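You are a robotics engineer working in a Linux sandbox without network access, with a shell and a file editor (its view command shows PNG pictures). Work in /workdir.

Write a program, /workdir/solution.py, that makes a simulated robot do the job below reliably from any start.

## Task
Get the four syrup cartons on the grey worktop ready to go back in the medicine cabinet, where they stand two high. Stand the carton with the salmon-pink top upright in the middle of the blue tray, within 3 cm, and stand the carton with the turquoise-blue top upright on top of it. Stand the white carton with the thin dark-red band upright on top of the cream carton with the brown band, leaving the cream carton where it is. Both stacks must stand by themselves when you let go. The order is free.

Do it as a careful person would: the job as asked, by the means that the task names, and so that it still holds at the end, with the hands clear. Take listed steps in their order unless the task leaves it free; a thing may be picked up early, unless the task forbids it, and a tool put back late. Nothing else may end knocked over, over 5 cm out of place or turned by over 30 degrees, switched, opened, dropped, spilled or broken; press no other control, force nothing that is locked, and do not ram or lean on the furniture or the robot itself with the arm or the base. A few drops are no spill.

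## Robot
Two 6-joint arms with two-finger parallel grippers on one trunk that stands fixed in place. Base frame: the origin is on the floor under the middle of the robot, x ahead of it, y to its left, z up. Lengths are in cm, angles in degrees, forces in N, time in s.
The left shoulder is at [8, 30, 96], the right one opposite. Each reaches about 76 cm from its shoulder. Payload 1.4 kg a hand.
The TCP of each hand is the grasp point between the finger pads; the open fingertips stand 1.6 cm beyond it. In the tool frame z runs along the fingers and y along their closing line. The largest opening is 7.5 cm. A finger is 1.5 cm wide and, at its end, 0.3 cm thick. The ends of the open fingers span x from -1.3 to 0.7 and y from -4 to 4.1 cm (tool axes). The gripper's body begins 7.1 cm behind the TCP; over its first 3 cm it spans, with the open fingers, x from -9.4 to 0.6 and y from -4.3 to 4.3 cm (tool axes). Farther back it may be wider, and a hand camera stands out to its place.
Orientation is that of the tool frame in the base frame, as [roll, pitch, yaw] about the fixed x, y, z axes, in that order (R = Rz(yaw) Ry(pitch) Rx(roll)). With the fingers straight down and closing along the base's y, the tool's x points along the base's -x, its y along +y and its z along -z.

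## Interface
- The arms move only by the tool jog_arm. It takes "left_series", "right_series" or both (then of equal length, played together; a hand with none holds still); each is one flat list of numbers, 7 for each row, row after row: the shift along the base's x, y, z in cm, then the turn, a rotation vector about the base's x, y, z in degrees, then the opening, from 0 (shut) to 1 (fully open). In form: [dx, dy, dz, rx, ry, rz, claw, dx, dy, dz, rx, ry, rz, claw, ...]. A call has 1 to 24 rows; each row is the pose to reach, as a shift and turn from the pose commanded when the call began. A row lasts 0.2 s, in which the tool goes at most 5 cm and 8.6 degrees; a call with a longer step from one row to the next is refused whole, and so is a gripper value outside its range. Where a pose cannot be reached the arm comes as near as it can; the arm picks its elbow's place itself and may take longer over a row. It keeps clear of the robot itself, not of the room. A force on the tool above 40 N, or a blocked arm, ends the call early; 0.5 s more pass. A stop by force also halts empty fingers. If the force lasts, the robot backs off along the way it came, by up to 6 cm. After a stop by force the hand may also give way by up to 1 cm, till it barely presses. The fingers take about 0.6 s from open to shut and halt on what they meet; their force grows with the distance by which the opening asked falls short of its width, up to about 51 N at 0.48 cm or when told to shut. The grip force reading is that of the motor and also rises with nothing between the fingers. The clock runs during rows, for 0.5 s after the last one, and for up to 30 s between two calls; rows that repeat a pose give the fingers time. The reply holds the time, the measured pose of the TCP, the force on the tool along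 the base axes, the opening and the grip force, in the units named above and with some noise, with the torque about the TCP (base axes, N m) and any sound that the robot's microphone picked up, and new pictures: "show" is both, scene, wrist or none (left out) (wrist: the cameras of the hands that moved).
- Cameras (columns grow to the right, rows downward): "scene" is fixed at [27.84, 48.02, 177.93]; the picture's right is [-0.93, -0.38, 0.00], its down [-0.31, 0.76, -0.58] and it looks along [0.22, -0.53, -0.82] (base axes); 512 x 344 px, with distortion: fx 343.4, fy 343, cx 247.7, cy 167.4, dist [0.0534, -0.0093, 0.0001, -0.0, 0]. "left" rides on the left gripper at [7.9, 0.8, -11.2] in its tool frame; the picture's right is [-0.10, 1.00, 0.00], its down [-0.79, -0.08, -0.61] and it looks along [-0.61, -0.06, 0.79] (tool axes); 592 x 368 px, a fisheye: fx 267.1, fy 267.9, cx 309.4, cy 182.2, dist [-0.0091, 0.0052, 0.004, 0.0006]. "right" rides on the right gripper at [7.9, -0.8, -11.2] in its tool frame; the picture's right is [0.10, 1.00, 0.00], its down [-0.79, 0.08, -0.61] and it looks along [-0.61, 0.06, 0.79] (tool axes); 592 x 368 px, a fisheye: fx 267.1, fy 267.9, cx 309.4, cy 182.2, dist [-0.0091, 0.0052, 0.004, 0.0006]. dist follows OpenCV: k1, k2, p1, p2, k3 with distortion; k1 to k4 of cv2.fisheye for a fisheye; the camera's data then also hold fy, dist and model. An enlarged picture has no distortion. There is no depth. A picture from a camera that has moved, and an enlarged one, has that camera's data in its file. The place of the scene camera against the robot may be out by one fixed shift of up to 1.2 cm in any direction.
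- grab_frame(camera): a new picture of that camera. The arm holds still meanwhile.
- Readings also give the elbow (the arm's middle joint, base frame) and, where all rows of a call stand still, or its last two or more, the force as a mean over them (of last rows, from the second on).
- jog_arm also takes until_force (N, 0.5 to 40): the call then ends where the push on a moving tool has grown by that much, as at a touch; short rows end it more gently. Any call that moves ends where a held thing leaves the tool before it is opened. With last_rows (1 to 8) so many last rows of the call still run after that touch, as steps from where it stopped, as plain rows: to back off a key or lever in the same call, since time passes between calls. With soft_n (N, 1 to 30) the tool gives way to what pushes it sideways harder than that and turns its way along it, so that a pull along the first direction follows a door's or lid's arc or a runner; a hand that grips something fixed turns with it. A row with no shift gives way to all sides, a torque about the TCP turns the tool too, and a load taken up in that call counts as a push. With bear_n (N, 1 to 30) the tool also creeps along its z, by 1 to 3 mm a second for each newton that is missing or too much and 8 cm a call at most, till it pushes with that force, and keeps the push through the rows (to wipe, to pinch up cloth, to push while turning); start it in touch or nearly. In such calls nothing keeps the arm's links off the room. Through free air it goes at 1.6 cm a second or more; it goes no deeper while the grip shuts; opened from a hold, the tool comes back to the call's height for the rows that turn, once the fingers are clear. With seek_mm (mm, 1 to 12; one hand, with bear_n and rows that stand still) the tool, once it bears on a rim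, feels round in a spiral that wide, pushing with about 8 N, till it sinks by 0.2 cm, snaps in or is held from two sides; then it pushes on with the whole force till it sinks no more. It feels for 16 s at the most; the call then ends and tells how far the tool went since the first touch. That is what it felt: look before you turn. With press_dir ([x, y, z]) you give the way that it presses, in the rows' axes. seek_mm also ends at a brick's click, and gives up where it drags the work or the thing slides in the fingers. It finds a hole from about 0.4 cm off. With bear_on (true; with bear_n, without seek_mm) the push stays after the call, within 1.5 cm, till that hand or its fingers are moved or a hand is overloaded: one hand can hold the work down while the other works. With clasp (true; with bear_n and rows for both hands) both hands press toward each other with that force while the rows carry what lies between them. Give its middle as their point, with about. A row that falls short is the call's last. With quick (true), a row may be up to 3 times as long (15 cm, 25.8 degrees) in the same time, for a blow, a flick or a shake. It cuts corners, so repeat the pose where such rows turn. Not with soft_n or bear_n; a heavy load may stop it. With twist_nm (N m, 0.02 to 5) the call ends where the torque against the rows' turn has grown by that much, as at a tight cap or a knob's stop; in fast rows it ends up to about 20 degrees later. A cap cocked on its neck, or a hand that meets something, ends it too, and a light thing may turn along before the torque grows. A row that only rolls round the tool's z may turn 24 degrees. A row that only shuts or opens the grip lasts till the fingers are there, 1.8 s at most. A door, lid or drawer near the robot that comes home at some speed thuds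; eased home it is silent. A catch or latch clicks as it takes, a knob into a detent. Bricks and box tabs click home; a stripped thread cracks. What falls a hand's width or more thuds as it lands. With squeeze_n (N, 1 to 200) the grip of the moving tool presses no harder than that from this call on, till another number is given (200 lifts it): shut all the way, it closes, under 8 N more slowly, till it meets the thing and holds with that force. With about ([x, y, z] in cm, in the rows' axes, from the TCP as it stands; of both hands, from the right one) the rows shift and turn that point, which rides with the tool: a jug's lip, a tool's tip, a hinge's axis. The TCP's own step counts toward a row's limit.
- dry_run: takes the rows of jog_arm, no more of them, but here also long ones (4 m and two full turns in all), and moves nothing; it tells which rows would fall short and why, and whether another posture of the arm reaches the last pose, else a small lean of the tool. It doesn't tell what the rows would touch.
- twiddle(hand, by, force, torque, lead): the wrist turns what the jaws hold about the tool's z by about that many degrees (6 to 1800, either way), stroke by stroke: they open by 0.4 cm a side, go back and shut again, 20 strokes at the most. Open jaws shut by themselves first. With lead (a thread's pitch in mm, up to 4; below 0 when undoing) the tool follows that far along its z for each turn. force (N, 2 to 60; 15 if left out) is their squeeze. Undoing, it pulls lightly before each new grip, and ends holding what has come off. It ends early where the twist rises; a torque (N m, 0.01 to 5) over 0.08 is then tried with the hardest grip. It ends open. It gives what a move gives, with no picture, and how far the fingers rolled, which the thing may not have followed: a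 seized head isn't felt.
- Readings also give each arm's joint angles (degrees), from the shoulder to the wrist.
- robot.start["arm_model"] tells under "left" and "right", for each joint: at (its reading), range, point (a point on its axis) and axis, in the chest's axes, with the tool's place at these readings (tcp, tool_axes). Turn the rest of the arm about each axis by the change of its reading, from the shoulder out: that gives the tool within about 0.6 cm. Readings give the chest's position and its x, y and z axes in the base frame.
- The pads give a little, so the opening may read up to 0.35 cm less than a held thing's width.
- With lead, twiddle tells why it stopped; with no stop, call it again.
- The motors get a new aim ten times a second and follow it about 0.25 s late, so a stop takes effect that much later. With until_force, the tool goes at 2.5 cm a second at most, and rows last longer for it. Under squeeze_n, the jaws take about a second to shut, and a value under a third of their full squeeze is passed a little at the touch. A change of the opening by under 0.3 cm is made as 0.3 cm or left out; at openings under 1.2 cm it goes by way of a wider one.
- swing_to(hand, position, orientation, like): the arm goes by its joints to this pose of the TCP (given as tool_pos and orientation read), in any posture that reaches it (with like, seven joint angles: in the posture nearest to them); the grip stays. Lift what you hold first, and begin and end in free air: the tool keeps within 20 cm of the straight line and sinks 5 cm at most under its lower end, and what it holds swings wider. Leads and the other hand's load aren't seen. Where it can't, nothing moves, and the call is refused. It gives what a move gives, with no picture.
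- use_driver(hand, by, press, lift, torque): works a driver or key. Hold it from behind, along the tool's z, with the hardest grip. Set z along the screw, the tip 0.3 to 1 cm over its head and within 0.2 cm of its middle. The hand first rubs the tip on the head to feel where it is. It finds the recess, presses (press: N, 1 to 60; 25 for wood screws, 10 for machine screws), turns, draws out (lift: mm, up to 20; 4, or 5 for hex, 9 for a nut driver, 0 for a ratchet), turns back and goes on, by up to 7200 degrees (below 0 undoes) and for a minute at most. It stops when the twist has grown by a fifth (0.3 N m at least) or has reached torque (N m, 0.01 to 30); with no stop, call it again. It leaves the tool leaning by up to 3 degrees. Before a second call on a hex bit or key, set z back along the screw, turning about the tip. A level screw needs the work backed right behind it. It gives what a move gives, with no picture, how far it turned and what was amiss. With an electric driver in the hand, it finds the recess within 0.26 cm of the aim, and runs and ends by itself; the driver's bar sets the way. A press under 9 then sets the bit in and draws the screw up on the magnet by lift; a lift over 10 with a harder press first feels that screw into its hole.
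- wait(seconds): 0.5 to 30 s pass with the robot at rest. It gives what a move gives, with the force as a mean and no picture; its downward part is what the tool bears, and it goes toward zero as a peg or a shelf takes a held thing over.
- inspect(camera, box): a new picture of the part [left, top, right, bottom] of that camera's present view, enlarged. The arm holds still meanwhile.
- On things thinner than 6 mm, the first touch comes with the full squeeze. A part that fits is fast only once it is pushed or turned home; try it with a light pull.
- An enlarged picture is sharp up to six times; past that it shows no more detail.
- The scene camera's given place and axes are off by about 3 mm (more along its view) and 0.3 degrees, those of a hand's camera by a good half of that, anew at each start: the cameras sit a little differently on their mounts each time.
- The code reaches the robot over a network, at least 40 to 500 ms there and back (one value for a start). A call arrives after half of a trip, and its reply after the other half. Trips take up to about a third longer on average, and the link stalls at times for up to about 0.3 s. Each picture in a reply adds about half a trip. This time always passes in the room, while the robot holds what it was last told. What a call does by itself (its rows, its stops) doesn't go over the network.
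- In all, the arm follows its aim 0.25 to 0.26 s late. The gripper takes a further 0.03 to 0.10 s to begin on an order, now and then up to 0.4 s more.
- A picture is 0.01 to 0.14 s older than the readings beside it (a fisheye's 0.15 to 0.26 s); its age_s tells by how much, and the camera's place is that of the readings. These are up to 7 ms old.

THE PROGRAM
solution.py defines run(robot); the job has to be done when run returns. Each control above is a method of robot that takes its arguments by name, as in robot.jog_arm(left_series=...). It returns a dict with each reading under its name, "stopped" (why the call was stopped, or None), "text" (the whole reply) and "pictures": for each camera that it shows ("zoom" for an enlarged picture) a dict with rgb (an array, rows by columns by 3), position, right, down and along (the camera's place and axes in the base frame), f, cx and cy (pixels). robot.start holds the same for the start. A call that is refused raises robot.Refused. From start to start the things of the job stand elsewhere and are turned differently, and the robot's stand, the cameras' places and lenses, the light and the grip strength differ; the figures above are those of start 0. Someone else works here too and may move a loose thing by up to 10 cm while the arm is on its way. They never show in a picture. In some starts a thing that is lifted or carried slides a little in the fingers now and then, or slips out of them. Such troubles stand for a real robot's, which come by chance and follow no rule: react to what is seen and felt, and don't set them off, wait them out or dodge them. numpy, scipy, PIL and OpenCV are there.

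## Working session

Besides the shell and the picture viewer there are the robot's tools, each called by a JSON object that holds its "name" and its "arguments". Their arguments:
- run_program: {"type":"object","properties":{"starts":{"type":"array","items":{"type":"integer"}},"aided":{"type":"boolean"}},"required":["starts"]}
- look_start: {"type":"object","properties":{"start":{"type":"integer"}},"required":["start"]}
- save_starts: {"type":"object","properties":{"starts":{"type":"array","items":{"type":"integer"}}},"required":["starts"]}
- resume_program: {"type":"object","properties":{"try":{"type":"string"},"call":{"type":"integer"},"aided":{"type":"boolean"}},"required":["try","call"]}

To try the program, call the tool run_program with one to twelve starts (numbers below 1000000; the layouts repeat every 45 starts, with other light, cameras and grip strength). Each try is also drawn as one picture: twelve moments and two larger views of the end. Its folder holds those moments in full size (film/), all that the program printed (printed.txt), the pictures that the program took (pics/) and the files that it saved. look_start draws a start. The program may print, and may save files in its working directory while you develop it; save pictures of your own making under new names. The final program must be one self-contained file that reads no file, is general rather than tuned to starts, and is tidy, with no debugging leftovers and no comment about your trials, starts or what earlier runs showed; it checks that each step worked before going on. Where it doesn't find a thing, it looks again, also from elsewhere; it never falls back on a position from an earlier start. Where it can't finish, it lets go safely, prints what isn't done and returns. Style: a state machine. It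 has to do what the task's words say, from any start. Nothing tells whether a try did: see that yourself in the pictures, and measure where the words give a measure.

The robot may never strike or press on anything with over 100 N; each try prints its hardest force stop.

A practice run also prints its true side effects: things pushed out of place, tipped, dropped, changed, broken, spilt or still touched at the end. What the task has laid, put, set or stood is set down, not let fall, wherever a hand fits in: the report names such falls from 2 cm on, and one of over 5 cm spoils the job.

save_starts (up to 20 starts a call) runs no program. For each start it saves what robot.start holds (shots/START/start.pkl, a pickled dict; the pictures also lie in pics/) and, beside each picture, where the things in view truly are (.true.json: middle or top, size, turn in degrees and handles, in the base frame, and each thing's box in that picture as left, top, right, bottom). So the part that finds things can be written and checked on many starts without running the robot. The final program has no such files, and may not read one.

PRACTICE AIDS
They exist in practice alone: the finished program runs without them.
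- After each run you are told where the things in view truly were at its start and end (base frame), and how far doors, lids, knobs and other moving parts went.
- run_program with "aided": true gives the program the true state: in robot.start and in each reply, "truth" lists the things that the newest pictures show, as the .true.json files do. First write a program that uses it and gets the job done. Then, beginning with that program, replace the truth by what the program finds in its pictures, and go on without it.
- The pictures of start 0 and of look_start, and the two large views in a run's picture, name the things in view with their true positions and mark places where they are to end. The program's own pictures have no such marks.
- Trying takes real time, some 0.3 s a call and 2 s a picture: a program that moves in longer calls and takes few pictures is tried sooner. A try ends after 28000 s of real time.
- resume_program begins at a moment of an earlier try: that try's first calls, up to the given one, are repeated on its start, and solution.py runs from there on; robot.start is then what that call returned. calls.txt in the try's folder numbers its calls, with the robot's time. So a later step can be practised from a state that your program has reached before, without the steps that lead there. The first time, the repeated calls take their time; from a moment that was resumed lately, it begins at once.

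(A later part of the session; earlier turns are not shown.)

```bash
cd /workdir/src; cat f_rig.py
```

```text
# ---------------------------------------------------------------- moving and looking

SQUEEZE = 20
HOVER = 5.0
PARKED = {side: frame([27, 30 * sign, 112]) @ tool_axes(32, -28 * sign) for side, sign in SIDES.items()}
LOOKOUTS = {side: frame([35, 22 * sign, 118]) @ tool_axes([62, 80], -20 * sign) for side, sign in SIDES.items()}
STANDING, LYING = np.eye(4)[None], spin(1, 90) @ QUARTERS


class Trouble(Exception):
    """A step didn't go as planned."""


class Arms:
    """The robot's arms; all that they report is passed on to the belief."""

    def __init__(self, robot, belief):
        self.robot, self.belief = robot, belief
        self.claw = dict.fromkeys(SIDES, 1.0)
        self.readings = {}
        self.note(robot.start)

    def note(self, reply):
        self.readings.update(reply)
        for side in SIDES:
            axes = Rotation.from_euler("xyz", self.readings[f"{side}_orientation"], degrees=True).as_matrix()
            self.belief.arm_read(side, frame(self.readings[f"{side}_tool_pos"], axes))
        return reply

    def opening(self, side):
        return self.readings[f"{side}_opening"]

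    def grips(self, side, name):
        return self.claw[side] == 0 and abs(self.opening(side) - 2 * HALF[name][0]) < 0.7

    def clearance(self, side, tools, boxes, floor=WORKTOP):
        """How far an arm and its load would be from the boxes at tool poses, and the load from the floor."""
        clear, name = gap(*arm_spheres(side, tools, self.opening(side)), boxes), self.belief.load(side)
        if not name:
            return clear
        carton = tools @ np.linalg.inv(self.belief.tool(side)) @ self.belief.pose(name)
        return np.minimum(clear, gap(apply(carton, lattice(HALF[name])), 0, boxes, floor))

    def jog(self, side, rows, **options):
        series = np.c_[rows, np.full(len(rows), self.claw[side])].ravel().tolist()
        try:
            stopped = self.note(self.robot.jog_arm(**{f"{side}_series": series}, **options))["stopped"]
        except self.robot.Refused as refusal:
            raise Trouble(f"the {side} arm refused a move: {refusal}") from refusal
        if stopped:
            raise Trouble(f"the {side} arm stopped: {stopped}")
        name = self.belief.load(side)
        if name and self.claw[side] == 0 and not self.grips(side, name):
            raise Trouble(f"the {name} carton has slipped out")

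    def set_fingers(self, side, opening):
        self.claw[side] = min(opening / OPENING, 1.0)
        self.jog(side, np.zeros((4, 6)), squeeze_n=SQUEEZE)
        if opening and self.opening(side) < opening - 0.6:
            self.jog(side, np.zeros((4, 6)))
        if self.opening(side) < opening - 0.6:
            raise Trouble(f"the {side} fingers didn't open")

    def follow(self, side, poses, step=3.5):
        """Lead the tool through the poses. Rows count from its reading, so its sag carries over."""
        path = drawn_in(side, self.belief.reading_for(side, np.asarray(poses)), LEAST_SLACK)
        for stroke in strokes(np.concatenate([self.belief.read[side][None], path]), step):
            rows = offset(self.belief.read[side], stroke)
            self.jog(side, np.vstack([rows, rows[-1], rows[-1]]))
            if differ(self.belief.read[side], stroke[-1]) > 4.5:
                return

    def settle(self, side, pose, low, high, within):
        """Take up what the soft joints leave of a move: get onto the way down to a pose, between two heights."""
        for _ in range(3):
            tool = self.belief.tool(side)
            aim = lifted(side, pose, np.clip(tool[2, 3] - pose[2, 3], low, high))
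            if differ(tool, aim) > within:
                self.follow(side, [aim], 1.0)

    def rise(self, side, height):
        start, risen = self.belief.tool(side), 0
        for _ in range(3):
            self.follow(side, lifted(side, start, np.linspace(max(risen, 0), height, 5)[1:]), 1.5)
            risen = self.belief.tool(side)[2, 3] - start[2, 3]
            if risen > 0.55 * height:
                return
        raise Trouble(f"the {side} arm didn't rise")

    def back_off(self, side):
        """Rise, if the hand or its load is down among the things and comes no closer to any of them by it."""
        tool, boxes = self.belief.tool(side), solids(self.belief.world(), self.belief.load(side))
        clear = self.clearance(side, lifted(side, tool, np.arange(HOVER + 1)), boxes, 0)
        if self.clearance(side, tool, [*boxes, CARTON_LAYER]) < 2 and clear.min() > min(clear[0], 1.3) - 0.3:
            self.rise(side, HOVER)

    def travel(self, side, end):
        """Take the tool, with what it holds, over everything to a pose."""
        for _ in range(3):
            name = self.belief.load(side)
            boxes, wary = obstacles(self.belief.world(), side, name), not name or self.belief.missing()
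            path, clear = route(side, self.belief.tool(side), end, boxes, self.clearance, wary)
            if clear < -0.3:
                raise Trouble(f"the {side} arm has no free way")
            self.follow(side, path)
            if differ(self.belief.tool(side), end) < 4:
                return
        raise Trouble(f"the {side} arm didn't arrive")

    def park(self, *sides):
        """Take those of the hands that are empty out of the way."""
        for side in sides:
            if not self.belief.load(side) and differ(self.belief.tool(side), PARKED[side]) > 6:
                self.travel(side, PARKED[side])

    def steered(self, side, row, end):
        """A row changed so that a nearly stretched arm neither locks nor, short of need at the end, bends and sags."""
        read = self.belief.read[side]
        now, then, last = inverse(side, np.array([read, moved(read, row), self.belief.reading_for(side, end)]))[1]
        wanted = np.clip(then, min(now, LEAST_SLACK), max(now, last) if now < 2 else np.inf)
        return row + np.r_[(then - wanted) * outward(side, read), 0, 0, 0]

    def touch_down(self, side, landing):
        """Lower the tool toward a pose in short steps, until it sinks no more, as when its load is borne."""
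        name, idle = self.belief.load(side), 0
        floor = lowest(landing @ np.linalg.inv(self.belief.tool(side)) @ self.belief.pose(name), HALF[name])
        for _ in range(30):
            tool = self.belief.tool(side)
            height = lowest(self.belief.pose(name), HALF[name]) - floor
            if idle > (3.5 if height > 0.8 else 0) or height < -0.6:
                return
            step = np.clip(height / 3, 0.5, 1)
            row = np.array([0, 0, -step, 0, 0, 0])
            if height > 0.2:
                aim = self.belief.reading_for(side, lifted(side, landing, max(height - step, 0)))
                row += np.clip(0.7 * offset(self.belief.read[side], aim), -2, 2) * [1, 1, 0, 1, 1, 1]
                row = self.steered(side, row, landing)
            self.jog(side, np.array([row / 2, row, row]))
            idle = idle + step if tool[2, 3] - self.belief.tool(side)[2, 3] < step / 3 else 0


class Eyes:
    """The robot's cameras; what they show of the things is passed on to the belief."""

    def __init__(self, arms):
        self.arms, self.robot, self.belief = arms, arms.robot, arms.belief
        self.lenses = {camera: View(camera, picture) for camera, picture in self.robot.start["pictures"].items()}
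        self.mounts = {side: np.linalg.inv(self.belief.read[side]) @ self.lenses[side].given for side in SIDES}

    def aimed(self, view):
        view.pose = self.belief.camera(view)
        return view

    def lens(self, camera):
        """A camera's full view from where it is now, to tell what it would show."""
        if camera in SIDES:
            self.lenses[camera].given = self.belief.read[camera] @ self.mounts[camera]
        return self.aimed(self.lenses[camera])

    def grab(self, camera):
        reply = self.arms.note(self.robot.grab_frame(camera=camera))
        return self.aimed(View(camera, reply["pictures"][camera]))

    def zoom(self, camera, points):
        """An enlarged picture that holds the points, as far as the camera sees them."""
        lens = self.lens(camera)
        size, spots = np.array(lens.image.shape[1::-1]), lens.pixels(points)
        low, high = np.clip([spots.min(0), spots.max(0)], 0, size)
        extent = size * np.clip(((high - low) / size).max() + 0.06, 1 / 6, 1)
        if extent[0] > 0.7 * size[0]:
            return self.grab(camera)
        corner = np.clip((low + high - extent) / 2, 0, size - extent)
        box = np.r_[corner, corner + extent].astype(int).tolist()
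        reply = self.arms.note(self.robot.inspect(camera=camera, box=box))
        return self.aimed(View(camera, reply["pictures"]["zoom"]))

    def outline(self, names):
        return np.concatenate([apply(self.belief.pose(name), lattice(HALF[name])) for name in names])

    def hide(self, view, spared, depth=np.inf):
        """Mask in a view the arms and the things, but for the spared ones, that are nearer than depth."""
        arms = [arm_spheres(side, self.belief.tool(side), self.arms.opening(side)) for side in SIDES]
        world = {name: pose for name, pose in self.belief.world().items() if name not in spared}
        self.aimed(view).cover(arms, solids(world), depth)

    def shown(self, view, name):
        """The area of a carton that a view should show."""
        pose = self.belief.pose(name)
        self.hide(view, [name], view.distance(pose[:3, 3]))
        return likeness(view, name, pose[None])[1][0]

    def measure(self, view, name):
        """Fit a carton where it is expected: True if it is there, False if not, None if that can't be told."""
        area, held = self.shown(view, name), self.belief.holder[name]
        if area < 8:
            return None
        expected, jacobian, spread = self.belief.expect(view, name)
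        spread += np.diag([0.1, 0.1, 0.1, 1, 1, 1]) ** 2
        fit = refine(view, name, expected, expected, 2 * spread)
        if fit.quality < (0.6 if held else 0.45):
            if held:
                slides = jacobian[:, self.belief.part[name]] * SLIDING
                spread += slides @ slides.T
            start = sift(view, name, scatter(expected[None], 2 * spread, 1500), spread / 8)
            fit = max(fit, refine(view, name, start, expected, 2 * spread), key=lambda fit: fit.quality * fit.area)
        if fit.quality < 0.28 or fit.area < 4:
            return False if area > 14 else None
        if self.belief.take(view, name, fit):
            return True
        if held and fit.quality > 0.45:
            self.belief.loosen(self.belief.part[name], SLIDING)
            return self.belief.take(view, name, fit)
        return False

    def measure_tray(self, view):
        self.hide(view, ["tray"])
        fit = fit_tray(view, self.belief.world().get("tray"))
        if fit is None or fit.quality < 0.7:
            return None
        if "tray" in self.belief.missing():
            self.belief.put("tray", fit.pose, RESTING)
        return self.belief.take(view, "tray", fit)

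    def review(self, view):
        """Measure all known cartons in a view, the largest first."""
        names = [name for name in SIZES if name not in self.belief.missing()]
        return {name: self.measure(view, name) for name in sorted(names, key=lambda name: -self.shown(view, name))}

    def look(self, camera, *names):
        """Review a picture: of the named cartons, enlarged, unless they are hidden; else a full one."""
        if not names:
            return self.review(self.grab(camera))
        if max(self.shown(self.lens(camera), name) for name in names) < 8:
            return {}
        return self.review(self.zoom(camera, self.outline(names)))

    def overview(self):
        view = self.grab("scene") if self.belief.missing() else self.zoom("scene", self.outline(HALF))
        return {**self.review(view), "tray": self.measure_tray(view)}

    def identify(self, camera, name, pose):
        """Look closely at a place where a carton may be, and take it into the belief if it is there."""
        view = self.zoom(camera, apply(pose, lattice(HALF[name] + 1)))
        self.hide(view, [name], view.distance(pose[:3, 3]))
        spread = np.diag([0.6, 0.6, 0.3, 0.5, 0.5, 8]) ** 2
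        postures = (pose @ spin(0, [0, 180] if lies(pose) else [0])[:, None] @ QUARTERS).reshape(-1, 1, 4, 4)
        starts = [sift(view, name, scatter(posture, spread, 300), spread / 8) for posture in postures]
        fit = max((refine(view, name, start, start, spread) for start in starts), key=lambda fit: fit.area)
        if fit.quality < 0.45 or fit.area < 12:
            return False
        self.belief.put(name, at_rest({**self.belief.world(), name: fit.pose}, name), RESTING * [2, 2, 1, 1, 1, 1])
        if not self.belief.take(view, name, fit):
            self.belief.forget(name)
        return name not in self.belief.missing()

    def find(self, view, name, postures):
        """Search a view for a carton that rests on the worktop or in the tray, or stands on another carton."""
        self.hide(view, HALF)
        world = {other: pose for other, pose in self.belief.world().items() if not self.belief.holder[other]}
        low = [proposals(view, name, rested(posture, name, WORKTOP)) for posture in postures]
        high = [frame([*world[other][:2, 3], surface(world, other) + HALF[name][2]]) @ spin(2, np.arange(0, 360, 6))
                for other in SIZES if other in world]
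        poses = np.concatenate(low + high)
        feet = np.c_[poses[:, :2, 3], lowest(poses, HALF[name]) + 3]
        free = gap(feet[:, None], 0, solids(world), 0) > 1.2
        return any(self.identify(view.camera, name, pose) for pose in candidates(view, name, poses[free]))

    def search(self, view, postures):
        """Search a view for all that is missing; True if nothing is missing any more."""
        whole = view.camera == "scene" or self.belief.missing() == ["tray"]
        if whole and "tray" in self.belief.missing():
            self.measure_tray(view)
        for name in SIZES:
            if name in self.belief.missing():
                self.find(view, name, postures)
        if whole and "tray" in self.belief.missing():
            self.measure_tray(view)
        return not self.belief.missing()
```

```bash
cd /workdir/src; cat a_head.py b_arm.py d_belief.py | cut -c1-200 | grep -v '^    "[A-Za-z0-9+/=]\{60,\}' | grep -v '^[A-Za-z0-9+/=]\{60,\}'
```

```text
"""Stack four syrup cartons two high: pink in the tray with turquoise on it, white on cream.

The cartons are found by matching their print, the tray by its outline. One Kalman filter holds
their poses together with the errors of the scene camera and of the arms' readings. A planner picks
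the hand, grip and order of work, and a state machine carries out and checks each step.

Lengths are in cm, angles in degrees; poses are 4 x 4 matrices in the base frame.
"""
import base64
from dataclasses import dataclass
from itertools import product

import cv2
import numpy as np
from scipy.linalg import block_diag
from scipy.optimize import least_squares
from scipy.spatial.transform import Rotation

WORKTOP = 87.0
SIZES = {"pink": (4.4, 11.4), "turquoise": (4.5, 11.0), "white": (4.6, 10.7), "cream": (4.7, 10.7)}
HALF = {name: np.array([w, w, h]) / 2 for name, (w, h) in SIZES.items()}
HALF["tray"] = np.array([15.0, 9.5, 2.5])
TRAY_FLOOR = 0.4
GOALS = {"pink": "tray", "turquoise": "pink", "white": "cream"}
SIDES = {"left": 1, "right": -1}
OTHER = {"left": "right", "right": "left"}
UP = np.array([0.0, 0.0, 1.0])


# ---------------------------------------------------------------- geometry

def unit(v):
    return v / (np.linalg.norm(v, axis=-1, keepdims=True) + 1e-12)


def turn(vector):
    """Rotation matrices of rotation vectors."""
    vector = np.asarray(vector, float)
    matrices = Rotation.from_rotvec(vector.reshape(-1, 3), degrees=True).as_matrix()
    return matrices.reshape(*vector.shape, 3)


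def frame(position=(0, 0, 0), rotation=np.eye(3)):
    pose = np.zeros((*np.broadcast_shapes(np.shape(position)[:-1], rotation.shape[:-2]), 4, 4))
    pose[..., :3, :3], pose[..., :3, 3], pose[..., 3, 3] = rotation, position, 1
    return pose


def spin(axis, angle):
    """Poses turned about the x (0), y (1) or z (2) axis."""
    return frame(rotation=turn(np.multiply.outer(angle, np.eye(3)[axis])))


QUARTERS = spin(2, np.arange(0, 360, 90))


def apply(pose, points):
    """Points (n x 3, or any shape for a single pose) carried by poses."""
    if pose.ndim == 2:
        return points @ pose[:3, :3].T + pose[:3, 3]
    return points @ pose[..., :3, :3].swapaxes(-1, -2) + pose[..., None, :3, 3]


def offset(start, end):
    """Shift and rotation vector, along the base axes, that lead from start to end."""
    rotation = end[..., :3, :3] @ start[..., :3, :3].swapaxes(-1, -2)
    vector = Rotation.from_matrix(rotation.reshape(-1, 3, 3)).as_rotvec(degrees=True)
    shift = end[..., :3, 3] - start[..., :3, 3]
    return np.concatenate([shift, vector.reshape(shift.shape)], -1)


def moved(pose, by):
    by = np.asarray(by, float)
    return frame(pose[..., :3, 3] + by[..., :3], turn(by[..., 3:]) @ pose[..., :3, :3])


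def raised(pose, height):
    return frame(np.multiply.outer(height, UP)) @ pose


def tilt(pose):
    return np.degrees(np.arccos(np.clip(pose[..., 2, 2], -1, 1)))


def apart(a, b):
    """Horizontal distance of two poses."""
    return np.linalg.norm(a[..., :2, 3] - b[..., :2, 3], axis=-1)


def differ(a, b):
    """How far two poses are apart, counting a degree as 0.15 cm."""
    return np.linalg.norm(offset(a, b) * [1, 1, 1, 0.15, 0.15, 0.15], axis=-1)


def lowest(pose, half):
    """Height of a box's lowest corner."""
    return pose[..., 2, 3] - np.abs(pose[..., 2, :3]) @ half


def highest(pose, half):
    return 2 * pose[..., 2, 3] - lowest(pose, half)


def lattice(half, count=3):
    """Evenly spaced points that fill a box, corners included."""
    return np.array(list(product(np.linspace(-1, 1, count), repeat=3))) * half


def box_distance(points, pose, half):
    beyond = np.abs((points - pose[:3, 3].astype(points.dtype)) @ pose[:3, :3].astype(points.dtype))
    beyond -= half.astype(points.dtype)
    outside = np.maximum(beyond, 0)
    deepest = np.maximum(np.maximum(beyond[..., 0], beyond[..., 1]), beyond[..., 2])
    return np.sqrt(np.einsum("...i,...i", outside, outside)) + np.minimum(deepest, 0)


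def strokes(poses, step):
    """A path cut into calls of rows, each easing in and out; a degree counts as 0.6 cm."""
    legs = offset(poses[:-1], poses[1:])
    marks = np.cumsum(np.r_[0, np.linalg.norm(legs * [1, 1, 1, 0.6, 0.6, 0.6], axis=1) + 1e-6])
    rows = 1.5 * marks[-1] / step
    calls = int(np.ceil(rows / 22))
    rows = int(np.ceil(rows / calls))
    share = np.arange(calls)[:, None] + np.sin(np.arange(1, rows + 1) / rows * np.pi / 2) ** 2
    place = np.interp(share / calls * marks[-1], marks, np.arange(len(poses)))
    leg = np.minimum(place.astype(int), len(legs) - 1)
    return moved(poses[leg], legs[leg] * (place - leg)[..., None])

# ---------------------------------------------------------------- the arms

UPPER_ARM, FOREARM, WRIST_LINK, ELBOW_STRAIGHT = 26.4, 25.224, 7.4, 13.76
TCP_FROM_WRIST = np.array([4.4, 0.0, 16.63])
JOINT_LIMITS = np.array([[-100, -80, 18.0, -84, -83, -112], [100, 115, 165, 84, 83, 112]])
OPENING = 7.5
LEAST_SLACK = 0.35
LEAST_ROOM = 5.0


def arm_base(side):
    return np.array([6.0, 30.0 * SIDES[side], 96.0])


def nearest_side(point):
    return "left" if point[1] > 0 else "right"


def links(side, q):
    """Shoulder, elbow, forearm's end and wrist centre."""
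    azimuth = np.radians(q[..., :1])
    out = np.concatenate([np.cos(azimuth), np.sin(azimuth), 0 * azimuth], -1)
    points = [arm_base(side) + 2 * out]
    leans = np.cumsum(q[..., 1:4], -1) - [0, ELBOW_STRAIGHT, 0]
    for length, lean in zip((UPPER_ARM, FOREARM, WRIST_LINK), np.moveaxis(np.radians(leans), -1, 0)):
        points.append(points[-1] + length * (out * np.sin(lean)[..., None] + UP * np.cos(lean)[..., None]))
    return np.stack(points, -2)


def forward(side, q):
    wrist = spin(2, q[..., 0]) @ spin(1, q[..., 1:4].sum(-1)) @ spin(0, -q[..., 4]) @ spin(2, q[..., 5])
    return frame(links(side, q)[..., 3, :]) @ wrist @ frame(TCP_FROM_WRIST)


def inverse(side, pose):
    """Joint angles for tool poses, and the slack: by how many cm the arm could stretch further."""
    x, y, z = np.moveaxis(pose[..., :3, :3], -1, 0)
    wrist = pose[..., :3, 3] - pose[..., :3, :3] @ TCP_FROM_WRIST - arm_base(side)
    out = unit(wrist * [1, 1, 0])
    across = np.cross(UP, out)
    lean = np.arctan2((z * out).sum(-1), z[..., 2])
    reach = (wrist * out).sum(-1) - 2 - WRIST_LINK * np.sin(lean)
    height = wrist[..., 2] - WRIST_LINK * np.cos(lean)
    span = np.hypot(reach, height)
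    bend = np.arccos(np.clip((span ** 2 - UPPER_ARM ** 2 - FOREARM ** 2) / (2 * UPPER_ARM * FOREARM), -1, 1))
    shoulder = np.arctan2(reach, height) - np.arctan2(FOREARM * np.sin(bend), UPPER_ARM + FOREARM * np.cos(bend))
    elbow = bend + np.radians(ELBOW_STRAIGHT)
    pitch = (lean - shoulder - elbow + np.pi) % (2 * np.pi) - np.pi
    swing = np.arcsin(np.clip((z * across).sum(-1), -1, 1))
    roll = np.arctan2((x * across).sum(-1), (y * across).sum(-1))
    q = np.stack([np.arctan2(out[..., 1], out[..., 0]), shoulder, elbow, pitch, swing, roll], -1)
    return np.degrees(q), UPPER_ARM + FOREARM - span


def joint_room(q):
    """Degrees to the nearest stop; the stretched elbow's is left to the slack."""
    return np.minimum(np.delete(q - JOINT_LIMITS[0], 2, -1).min(-1), (JOINT_LIMITS[1] - q).min(-1))


def outward(side, tools):
    """The level direction from the arm's base to the wrist."""
    return unit((tools[..., :3, 3] - tools[..., :3, :3] @ TCP_FROM_WRIST - arm_base(side)) * [1, 1, 0])


def drawn_in(side, tools, slack):
    """The tool poses, drawn back as far as the arm's length demands: between the fingers, if that gains enough."""
    out, between = outward(side, tools), unit(np.cross(UP, tools[..., :3, 1]))
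    gain = -(out * between).sum(-1, keepdims=True)
    back = np.where(np.abs(gain) > 0.65, np.sign(gain) * between, -out)
    for _ in range(6):
        tools = frame(1.2 * np.maximum(slack - inverse(side, tools)[1], 0)[..., None] * back) @ tools
    return tools


def lifted(side, tools, heights):
    """The tool poses raised, and drawn back so that a stretched arm gains slack as it rises."""
    slack = np.minimum(np.maximum(inverse(side, tools)[1], 0.1) + 0.12 * heights, 2)
    return drawn_in(side, raised(tools, heights), slack)


def tool_axes(pitch, yaw):
    """The tool at the origin with a level closing line, pointing to yaw and down by pitch."""
    return spin(2, yaw) @ spin(1, 90 + np.asarray(pitch, float))


def hand_spheres(side, opening):
    """Fingers, body and camera stalk as spheres (x, y, z, radius) in the tool frame."""
    finger = [(0.3, 1.3, 0.3), (-0.5, 1.1, 0.3), (0.3, 0.2, 0.45), (-0.9, 0, 0.45), (0.3, -1.3, 0.75),
              (-1.5, -1.3, 0.75), (0.2, -3, 1.1), (-2.2, -3, 1.1), (-0.2, -5, 1.5), (-3, -5, 1.5),
              (-5.5, -5.6, 1.4), (-8, -6.2, 1.3)]
    lens = 0.85 * SIDES[side]
    return np.array([(x, s * (opening / 2 + r), z, r) for x, z, r in finger for s in (-1, 1)]
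                    + [(x, y, -8.3, 1.8) for x in (-1.1, -4.4, -7.7) for y in (-2.6, 0, 2.6)]
                    + [(-4.4, 0, z, 3.2) for z in (-11.5, -14, -16.6, -19.5)] + [(-10, 0, -16.6, 3.8)]
                    + [(x, lens * x / 8.5, -12.2, 0.7) for x in np.arange(-0.5, 7.1, 1.25)]
                    + [(8.55, lens, -12.15, 1.5)])


def arm_spheres(side, pose, opening):
    """Centres and radii of spheres that cover the hand and the arm, for tool poses."""
    hand = hand_spheres(side, opening)
    shoulder, elbow, end, _ = np.moveaxis(links(side, inverse(side, pose)[0]), -2, 0)
    chain = [a + t * (b - a) for a, b in ((end, elbow), (elbow, shoulder)) for t in np.arange(5) / 5]
    radii = np.r_[hand[:, 3], np.tile([4.5, 3.6, 3.6, 3.6, 4], 2)]
    return np.concatenate([apply(pose, hand[:, :3]), np.stack(chain, -2)], -2), radii


# ---------------------------------------------------------------- belief

SCENE_SIGMA = np.array([0.55, 0.55, 0.55, 0.2, 0.2, 0.2])
JOINT_SIGMA = np.array([1.0, 1.0, 2.0, 3.0, 3.0, 4.0])
WANDER_SIGMA = np.array([0.15, 0.15, 0.15, 0.35, 0.35, 0.35])
RESTING = np.array([1.0, 1.0, 0.03, 0.1, 0.1, 6.0])
ROCKING = np.array([0.3, 0.3, 0.05, 2.5, 2.5, 1.0])
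IN_HAND = np.array([0.5, 0.4, 0.5, 2.5, 4.0, 2.5])
SLIDING = np.array([1.5, 0.2, 1.5, 2.0, 6.0, 2.0])


class Belief:
    """Kalman filter over the things' poses and the errors of the scene camera and of the arms.

    An arm's error is an offset of each joint, a shift of its base, and a small rest that wanders
    as it moves. A held carton's pose is kept in the frame of the tool.
    """

    def __init__(self):
        arm = np.r_[JOINT_SIGMA, [0.3] * 3, WANDER_SIGMA]
        sigmas = {"scene": SCENE_SIGMA, **dict.fromkeys(SIDES, arm), **dict.fromkeys(HALF, RESTING)}
        ends = np.cumsum([len(sigma) for sigma in sigmas.values()])
        self.part = {key: np.arange(end - len(sigma), end) for (key, sigma), end in zip(sigmas.items(), ends)}
        self.state, self.spread = np.zeros(ends[-1]), np.diag(np.concatenate(list(sigmas.values())) ** 2)
        self.read, self.anchor, self.holder = {}, {}, {}

    def loosen(self, index, sigma, memory=1.0):
        self.state[index] *= memory
        self.spread[index] *= memory
        self.spread[:, index] *= memory
        self.spread[index, index] += np.square(sigma)

    def arm_read(self, side, pose):
        way = offset(self.read.get(side, pose), pose)
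        memory = np.exp(-np.linalg.norm(way[:3]) / 25 - np.linalg.norm(way[3:]) / 60)
        fresh = np.sqrt(1 - memory ** 2)
        self.loosen(self.part[side][9:], fresh * WANDER_SIGMA, memory)
        self.loosen(self.part[side][:6], fresh * 0.1 * JOINT_SIGMA)
        if self.load(side):
            self.loosen(self.part[self.load(side)], fresh * 0.2 * IN_HAND)
        self.read[side] = pose

    def put(self, name, pose, sigma, holder=None):
        """Start afresh on a thing, at rest or in a hand."""
        self.anchor[name] = np.linalg.inv(self.tool(holder)) @ pose if holder else pose
        self.holder[name] = holder
        self.loosen(self.part[name], sigma, 0)

    def forget(self, name):
        self.anchor.pop(name, None)
        self.holder.pop(name, None)

    def missing(self):
        return [name for name in HALF if name not in self.anchor]

    def load(self, side):
        return next((name for name, holder in self.holder.items() if holder == side), None)

    def tool(self, side, state=None, read=None):
        """Where the tool truly is when it is read at a pose."""
        error = (self.state if state is None else state)[..., self.part[side]]
        read = self.read[side] if read is None else read
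        q = inverse(side, read)[0]
        pose = forward(side, q + error[..., :6]) @ np.linalg.inv(forward(side, q)) @ read
        return frame(error[..., 6:9]) @ pose @ moved(np.eye(4), error[..., 9:])

    def reading_for(self, side, poses):
        read = poses
        for _ in range(4):
            read = moved(read, offset(self.tool(side, read=read), poses))
        return read

    def lacking(self, side):
        """How much less slack the stretched arm has by its readings than by its true pose."""
        pose = drawn_in(side, frame(arm_base(side) + [80, 0, 10]) @ tool_axes(7, 0), 0.8)
        return inverse(side, pose)[1] - inverse(side, self.reading_for(side, pose))[1]

    def pose(self, name, state=None):
        state = self.state if state is None else state
        pose = moved(self.anchor[name], state[..., self.part[name]])
        return self.tool(self.holder[name], state) @ pose if self.holder[name] else pose

    def world(self):
        return {name: self.pose(name) for name in self.anchor}

    def camera(self, view, state=None):
        state = self.state if state is None else state
        if view.camera == "scene":
            return moved(view.given, state[..., self.part["scene"]])
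        return self.tool(view.camera, state) @ np.linalg.inv(self.read[view.camera]) @ view.given

    def expect(self, view, name):
        """Where a thing should appear in a view, how that depends on the state, and its covariance."""
        states = self.state + 1e-3 * np.eye(len(self.state) + 1, len(self.state), -1)
        cameras = self.camera(view, states)
        poses = cameras[0] @ np.linalg.inv(cameras) @ self.pose(name, states)
        jacobian = offset(poses[0], poses[1:]).T / 1e-3
        return poses[0], jacobian, jacobian @ self.spread @ jacobian.T

    def take(self, view, name, fit):
        """Take a measurement in, unless it is too far from what was expected."""
        expected, jacobian, spread = self.expect(view, name)
        ray = expected[:3, 3] - view.eye
        floor = block_diag((0.05 + 0.0005 * np.linalg.norm(ray)) ** 2 * np.eye(3) + 0.006 ** 2 * np.outer(ray, ray),
                           0.5 ** 2 * np.eye(3))
        gain = np.linalg.solve(np.eye(6) + fit.information @ (floor + spread), fit.information)
        error = offset(expected, fit.pose)
        if error @ gain @ error > 40:
            return False
        cross = self.spread @ jacobian.T
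        self.state += cross @ gain @ error
        self.spread -= cross @ gain @ cross.T
        self.spread = (self.spread + self.spread.T) / 2
        return True
```

```bash
cd /workdir/src; cat e_plan.py
```

```text
# ---------------------------------------------------------------- where things stand, and free ways

CARTON_LAYER = frame([75, 0, WORKTOP]), np.array([40, 70, 2 * HALF["pink"][2]])


def lies(pose):
    return tilt(pose) > 45


def nearest_axis(pose, way):
    """Which of a box's axes is nearest to a direction, and that axis pointing along with it."""
    shares = way @ pose[:3, :3]
    axis = np.abs(shares).argmax()
    return axis, pose[:3, axis] * np.sign(shares[axis])


def rested(pose, name, height):
    """The carton come to rest with its lowest face on a surface of that height."""
    axis, up = nearest_axis(pose, UP)
    foot = pose[:3, 3] - up * HALF[name][axis]
    return frame([*foot[:2], height + HALF[name][axis]], turn(np.degrees(np.cross(up, UP))) @ pose[:3, :3])


def gripped(pose, tool):
    """The carton as the closing fingers turn it and push it to the middle between them."""
    local, closing = np.linalg.inv(tool) @ pose, np.array([0, 1, 0])
    local = frame(rotation=turn(np.degrees(np.cross(nearest_axis(local, closing)[1], closing)))) @ local
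    local[1, 3] = 0
    return tool @ local


def surface(world, support):
    if support in SIZES:
        return highest(world[support], HALF[support])
    return WORKTOP + (TRAY_FLOOR if support == "tray" else 0)


def support_of(world, pose):
    """What a carton at a pose rests on: another carton, the tray, or None for the worktop."""
    for other in SIZES:
        if other in world and apart(pose, world[other]) < 3 and pose[2, 3] > world[other][2, 3] + 5:
            return other
    foot = np.array([*pose[:2, 3], WORKTOP + 1])
    return "tray" if "tray" in world and box_distance(foot, world["tray"], HALF["tray"]) < 0 else None


def stands_on(world, name, support, within):
    pose = world[name]
    return (tilt(pose) < 5 and apart(pose, world[support]) < within
            and abs(lowest(pose, HALF[name]) - surface(world, support)) < 1)


def at_rest(world, name):
    """Where a carton comes to rest on what is under it."""
    return rested(world[name], name, surface(world, support_of(world, world[name])))


def drop(world, name):
    """How far a carton would fall if it were let go."""
    return lowest(world[name], HALF[name]) - lowest(at_rest(world, name), HALF[name])


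def would_stand(world, name, support):
    """Whether a held carton is borne, and would come to rest in its place if it were let go."""
    pose, rest = world[name], at_rest(world, name)
    if abs(drop(world, name)) > 0.9 or np.linalg.norm(offset(pose, rest)[3:]) > 15:
        return False
    if support in SIZES:
        top = world[support] @ frame(HALF[support] * UP)
        return apart(rest, top) < 1 and apart(pose, top) < 1.7 and tilt(top) < 7
    return support is None or apart(rest, world[support]) < 2.7


def finished(world):
    """The cartons that stand where they belong."""
    done = set()
    for name, support in GOALS.items():
        if name in world and support in world and (support in done or support not in GOALS):
            if stands_on(world, name, support, 2.75 if support == "tray" else 1.4):
                done.add(name)
    return done


def known_worktop(world):
    """Places that are sure to be worktop, which is square to the robot: they lie within the span of the things."""
    known = np.vstack([apply(world["tray"], lattice(HALF["tray"] - 2.5)), *(world[name][:3, 3] for name in SIZES)])
    return np.array(list(product(*map(np.arange, known.min(0)[:2], known.max(0)[:2], (3.5, 4)), [0])))


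def solids(world, *skip):
    """The cartons and the tray's walls as boxes."""
    length, width, height = HALF["tray"]
    walls = (([length - 0.5, 0, 0], [0.5, width, height]), ([0, width - 0.5, 0], [length, 0.5, height]))
    boxes = [(pose, HALF[name]) for name, pose in world.items() if name in SIZES and name not in skip]
    if "tray" in world:
        boxes += [(world["tray"] @ frame(sign * np.array(place)), np.array(half))
                  for sign in (-1, 1) for place, half in walls]
    return boxes


def obstacles(world, side, *skip):
    """The boxes that an arm has to miss: the things and the other arm, parked."""
    other = (frame([10, -31 * SIDES[side], 110]), np.array([19.0, 8, 25]))
    return solids(world, *skip) + [other]


def gap(points, radii, boxes, floor=WORKTOP):
    """The least distance of each set of spheres from the boxes and the worktop."""
    points = np.float32(points)
    distance = points[..., 2] - floor
    for pose, half in boxes:
        distance = np.minimum(distance, box_distance(points, pose, half))
    return (distance - radii).min(-1)


def shortfall(value, wanted):
    return np.maximum(wanted - value, 0) ** 2


def route(side, start, end, boxes, clearance, wary):
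    """A path that rises from start, swings over by the joints and comes down on end, and its clearance.

    clearance tells how far the arm and its load are from boxes, at tool poses. A wary path keeps
    above the height of a carton even where none is known.
    """
    heights = np.r_[0:8:2, 8:33:3]
    limits = JOINT_LIMITS + [[LEAST_ROOM], [-LEAST_ROOM]]
    joints = [np.clip(inverse(side, lifted(side, pose, heights))[0], *limits) for pose in (start, end)]
    rise, fall = forward(side, np.array(joints))
    swings = forward(side, np.linspace(joints[0][:, None], joints[1][None], 30))
    over = clearance(side, swings, boxes).min(0)
    up, down = (np.minimum.accumulate(np.r_[9, clearance(side, column[1:], boxes, 0)]) for column in (rise, fall))
    ends = np.minimum.outer(up, down)
    costs = np.add.outer(*[0.1 * heights + 0.003 * heights ** 2] * 2) + 2 * shortfall(over, 3.5) + shortfall(ends, 1.2)
    if wary:
        costs += shortfall(clearance(side, swings, [CARTON_LAYER]).min(0), 2.5)
    i, k = np.unravel_index(costs.argmin(), costs.shape)
    return np.concatenate([rise[:i], swings[:, i, k], fall[:k][::-1]]), min(over[i, k], ends[i, k])


def finger_opening(side, name, tool, boxes):
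    """The opening that leaves the fingers the most room between a carton and its neighbours."""
    column = lifted(side, tool, np.arange(0.0, 6))
    return max(np.arange(OPENING, 2 * HALF[name][0] + 0.8, -0.2),
               key=lambda opening: gap(*arm_spheres(side, column, opening), boxes, 0).min() + 0.01 * opening)


# ---------------------------------------------------------------- planning

EXTRA_MOVE = 12.0
NO_WAY = 1e3


@dataclass
class Move:
    """Carry a carton: grip is the tool in its frame, target its pose as it touches down."""
    cost: float
    name: str
    side: str
    grip: np.ndarray
    target: np.ndarray
    support: str | None

    def outcome(self, world):
        return {**world, self.name: rested(self.target, self.name, surface(world, self.support))}


def cheapest(moves):
    return sorted(moves, key=lambda move: move.cost)


def grips_from_behind(name, pitches, shorts, belows):
    """Tool poses in a carton's frame, short of its axis and below its top, and what each costs."""
    pitch, short, below = np.array(list(product(pitches, shorts, belows)), float).T
    grips = frame(np.c_[-short, 0 * short, HALF[name][2] - below]) @ tool_axes(pitch, 0)
    return grips, 2 * short ** 2 + 0.5 * (4.5 - below) ** 2 + np.minimum(((pitch - 32) / 35) ** 2, 2)


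def grips_from_above(name):
    """Tool poses in the frame of a carton that lies with its -x side up, in which the hand is clear of it."""
    grips = grips_from_behind(name, (-58, -50, -40, -28, -15, 0, 15, 28, 40, 50, 58), [0.7], (2, 5.3, 8.6))[0]
    grips = np.concatenate([grips, grips @ spin(2, 180)])
    hand = hand_spheres("left", OPENING)
    return grips[gap(apply(grips, hand[:, :3]), hand[:, 3], [(np.eye(4), HALF[name])], -np.inf) > 0.8]


def goal_spots(world, name):
    """Places for a carton's foot and their costs; in the tray also some short of the middle."""
    support = GOALS[name]
    middle = np.array([*world[support][:2, 3], surface(world, support)])
    spots = [(middle, 0)]
    if support == "tray":
        way = unit((arm_base(nearest_side(middle)) - middle) * [1, 1, 0])
        spots += [(middle + short * turn(UP * angle) @ way, cost)
                  for short, angle, cost in ((1, 0, 1.5), (1.8, 0, 5), (1.8, -35, 5), (1.8, 35, 5), (2.3, 0, 18))]
    return spots


def hurdle_costs(world, name, spots):
    """The cost of lifting a carton over the others that stand near its way to each spot."""
    way = frame(np.linspace(world[name][:3, 3], spots, 20))
    heights = [(highest(world[other], HALF[other]) - WORKTOP) * (apart(way, world[other]).min(0) < 9)
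               for other in SIZES if other not in (name, GOALS[name])]
    return 0.02 * np.max(heights, 0) ** 2


def goal_poses(world, name, side, spot):
    """Ways to set a carton down on a spot: turned, and leaning back a little where reach is short."""
    way = spot - arm_base(side)
    yaws = np.degrees(np.arctan2(way[1], way[0])) + np.arange(-60, 61, 12)
    leans, edge = np.array([0.0, 4, 8, 12]), HALF[name] * [1, 0, 1]
    costs, pivots = np.zeros(len(yaws)), np.full(len(leans), edge[0])
    if GOALS[name] in SIZES:
        square = offset(np.eye(4), world[GOALS[name]])[5]
        yaws = np.r_[yaws, square + np.arange(0, 360, 90)]
        costs = 1.5 * np.abs(np.sin(np.radians(2 * (yaws - square))))
        pivots += 0.3 * (leans > 0)
    tipped = frame(np.outer(pivots, [-1, 0, 0])) @ spin(1, -leans) @ frame(edge)
    poses = frame(spot) @ spin(2, yaws)[:, None] @ tipped
    return poses.reshape(-1, 4, 4), (costs[:, None] + 0.5 * leans + 0.012 * leans ** 3).ravel()


class Planner:
    """Picks the hands, the grips and the order of work, with stops on the worktop where they are needed.

    lacking tells how much less slack each stretched arm has by its readings than by its true pose.
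    held is the move under way, if its carton is in the hand.
    """

    def __init__(self, worktop, lacking):
        self.worktop, self.lacking = worktop, lacking

    def stance_costs(self, side, name, poses, grips, boxes):
        """The cost of holding a carton at each pose by each grip, and of rising from there."""
        tools = poses[:, None] @ grips
        q, slack = inverse(side, tools)
        slack -= self.lacking[side]
        ok = (slack > LEAST_SLACK) & (joint_room(q) > LEAST_ROOM)
        costs = np.full(ok.shape, NO_WAY)
        if ok.any():
            tools, q, slack = tools[ok], q[ok], slack[ok]
            rise = lifted(side, tools, np.array([[0.0], [3.0], [7.5], [9.5]]))
            room = joint_room(inverse(side, rise[:3])[0]).min(0)
            aside = (np.linalg.inv(tools) @ rise[2])[:, 1, 3]
            carton = apply(rise[[0, 2, 3]] @ np.linalg.inv(grips)[np.nonzero(ok)[1]], lattice(HALF[name]))
            hand = arm_spheres(side, rise[:3], 2 * HALF[name][0] + 0.9)
            clear = np.minimum(gap(*hand, boxes).min(0), gap(carton, -0.5, boxes, 0).min(0))
            costs[ok] = (3 * shortfall(clear, 2.6) + 150 * shortfall(clear, 0.5) + 15 * aside ** 2
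                         + shortfall(slack, 1.8) + 30 * shortfall(slack, 0.9) + 0.06 * shortfall(room, 15)
                         + (q[:, 4] / 45) ** 2 + (q[:, 5] / 70) ** 2 + NO_WAY * ((clear < -0.2) | (room < LEAST_ROOM)))
        return costs

    def takes(self, world, name, side, held):
        """The grips that a hand can get: the tool's poses in the turned carton, those turns, the costs."""
        if held:
            grips = QUARTERS.swapaxes(1, 2) @ held.grip
            best = np.argmax(grips[:, 1, 1], keepdims=True)
            return grips[best], QUARTERS[best], np.array([0 if side == held.side else NO_WAY])
        pitches = (7, 9, 11, 15, 20, 25, 32, 42, 55, 70)
        grips, own = grips_from_behind(name, pitches, (0, 0.6, 1.2, 1.7), (1.5, 2.5, 3.5, 4.5))
        costs = self.stance_costs(side, name, world[name] @ QUARTERS, grips, obstacles(world, side, name))
        loaded = any(stands_on(world, other, name, 4) for other in SIZES)
        return grips, QUARTERS[costs.argmin(0)], costs.min(0) + own + NO_WAY * loaded

    def moves_to(self, world, name, side, taken, targets, extra, support):
        """For each target pose that the hand can serve, the move with the cheapest grip."""
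        best = [i for i in np.argsort(taken[2])[:None if support else 12] if taken[2][i] < NO_WAY]
        if not best:
            return []
        grips, turns, costs = (column[best] for column in taken)
        boxes = obstacles(world, side, name, support)
        costs = costs + extra[:, None] + self.stance_costs(side, name, targets, grips, boxes)
        return [Move(costs[i, k], name, side, turns[k] @ grips[k], targets[i] @ turns[k].T, support)
                for i, k in enumerate(costs.argmin(1)) if costs[i, k] < NO_WAY]

    def goal_moves(self, world, name, held):
        """The best move onto each spot that would do as the carton's goal."""
        taken, found = {side: self.takes(world, name, side, held) for side in SIDES}, []
        for spot, cost in goal_spots(world, name):
            moves, cost = [], cost + hurdle_costs(world, name, spot)
            for side in SIDES:
                targets, extra = goal_poses(world, name, side, spot)
                moves += self.moves_to(world, name, side, taken[side], targets, extra + cost, GOALS[name])
            found += cheapest(moves)[:1]
        return found

    def places(self, world, name, lying=False):
        """Poses at free places on the worktop and the cost of a stop there, with taking a standing carton on."""
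        postures = spin(2, np.arange(0, 360, 22.5)) @ rested(spin(1, 90 * lying), name, WORKTOP)
        poses = (frame(self.worktop)[:, None] @ postures).reshape(-1, 4, 4)
        others = [(pose, HALF[other]) for other, pose in world.items() if other != name]
        room = gap(apply(poses, lattice(HALF[name])), 0, others, 0)
        poses, costs = poses[room > 1.5], EXTRA_MOVE + 0.2 * shortfall(room[room > 1.5], 5.5)
        if lying:
            return poses, costs
        side = nearest_side(world["cream" if name == "white" else "tray"][:3, 3])
        grips = QUARTERS @ grips_from_behind(name, [11], [0.8], [1.5])[0]
        again = self.stance_costs(side, name, poses, grips, obstacles(world, side, name))
        return poses, costs + np.minimum(again.min(1), 20)

    def stop_moves(self, world, name, held):
        """Moves to a few separate places on the worktop."""
        poses, extra = self.places(world, name)
        moves, found, extra = [], [], extra + hurdle_costs(world, name, poses[:, :3, 3])
        for side in SIDES:
            moves += self.moves_to(world, name, side, self.takes(world, name, side, held), poses, extra, None)
        while moves and len(found) < 3:
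            found.append(cheapest(moves)[0])
            moves = [move for move in moves if apart(move.target, found[-1].target) > 8]
        return found

    def onward_targets(self, world, name, grips):
        """For each hand and grip on a fallen carton: where best to set it down, and the cost until it stands."""
        (standing, stand_costs), (lying, lie_costs) = (self.places(world, name, flag) for flag in (False, True))
        poses = np.concatenate([standing, lying])
        table = np.array([[self.stance_costs(side, name, poses, grip[None], obstacles(world, side, name))[:, 0]
                           for grip in grips] for side in SIDES])
        rest = np.r_[stand_costs, lie_costs + NO_WAY]
        for _ in range(3):
            onward = (table + rest).min(2, keepdims=True)
            rest[len(standing):] = lie_costs + (table + onward).min((0, 1))[len(standing):]
        return {side: (poses[costs.argmin(1)], costs.min(1)) for side, costs in zip(SIDES, table + rest)}

    def raising_moves(self, world, name, held):
        """Moves that stand a fallen carton up, or lay it so that it can be. Fingers set askew turn it as they shut."""
        turned = min(QUARTERS, key=lambda turned: (world[name] @ turned)[2, 0])
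        grips = turned @ grips_from_above(name)
        if held:
            targets, costs = self.onward_targets(world, name, turned.T @ np.array([held.grip, *grips]))[held.side]
            return [Move(costs[0], name, held.side, held.grip, targets[0] @ turned.T, None)]
        moves = []
        for side, (targets, costs) in self.onward_targets(world, name, turned.T @ grips).items():
            for (grip, target, cost), skew in product(zip(grips, targets, costs), (0, -10, 10, -20, 20)):
                tool = moved(world[name] @ grip, [0, 0, 0, 0, 0, skew])
                cost += 0.03 * skew ** 2 + self.stance_costs(
                    side, name, gripped(world[name], tool)[None], grip[None], obstacles(world, side, name)).item()
                moves.append(Move(cost, name, side, np.linalg.inv(world[name]) @ tool, target @ turned.T, None))
        return moves

    def next_moves(self, world, held, stopping):
        done, moves = finished(world) - {held and held.name}, []
        for name in [held.name] if held else [name for name in GOALS if name not in done]:
            if GOALS[name] in done or GOALS[name] not in GOALS and not lies(world[GOALS[name]]):
                moves += self.goal_moves(world, name, held)
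            if stopping:
                moves += self.stop_moves(world, name, held)
        return cheapest(moves)

    def search(self, world, stops, bound, held=None):
        """The cheapest list of moves, below the bound, that ends the job with that many stops at most."""
        if not held and len(finished(world)) == len(GOALS):
            return []
        best = None
        for move in self.next_moves(world, held, stops and bound > EXTRA_MOVE):
            if move.cost < bound:
                rest = self.search(move.outcome(world), stops if move.support else stops - 1, bound - move.cost)
                if rest is not None:
                    best = [move, *rest]
                    bound = sum(step.cost for step in best) - 1
        return best

    def plan(self, world, held):
        """The next moves: stand up a fallen carton; else do the whole job; else do any part of it."""
        fallen = [name for name in ([held.name] if held else SIZES) if lies(world[name])]
        moves = [move for name in fallen for move in self.raising_moves(world, name, held) if move.cost < NO_WAY]
        best, bound = cheapest(moves)[:1], NO_WAY
        for stops in range(0 if fallen else 3):
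            best = self.search(world, stops, bound, held) or best
            bound = sum(move.cost for move in best) if best else NO_WAY
            if bound < 55 * (stops + 1):
                break
        return best or self.next_moves(world, held, False)[:1]
```

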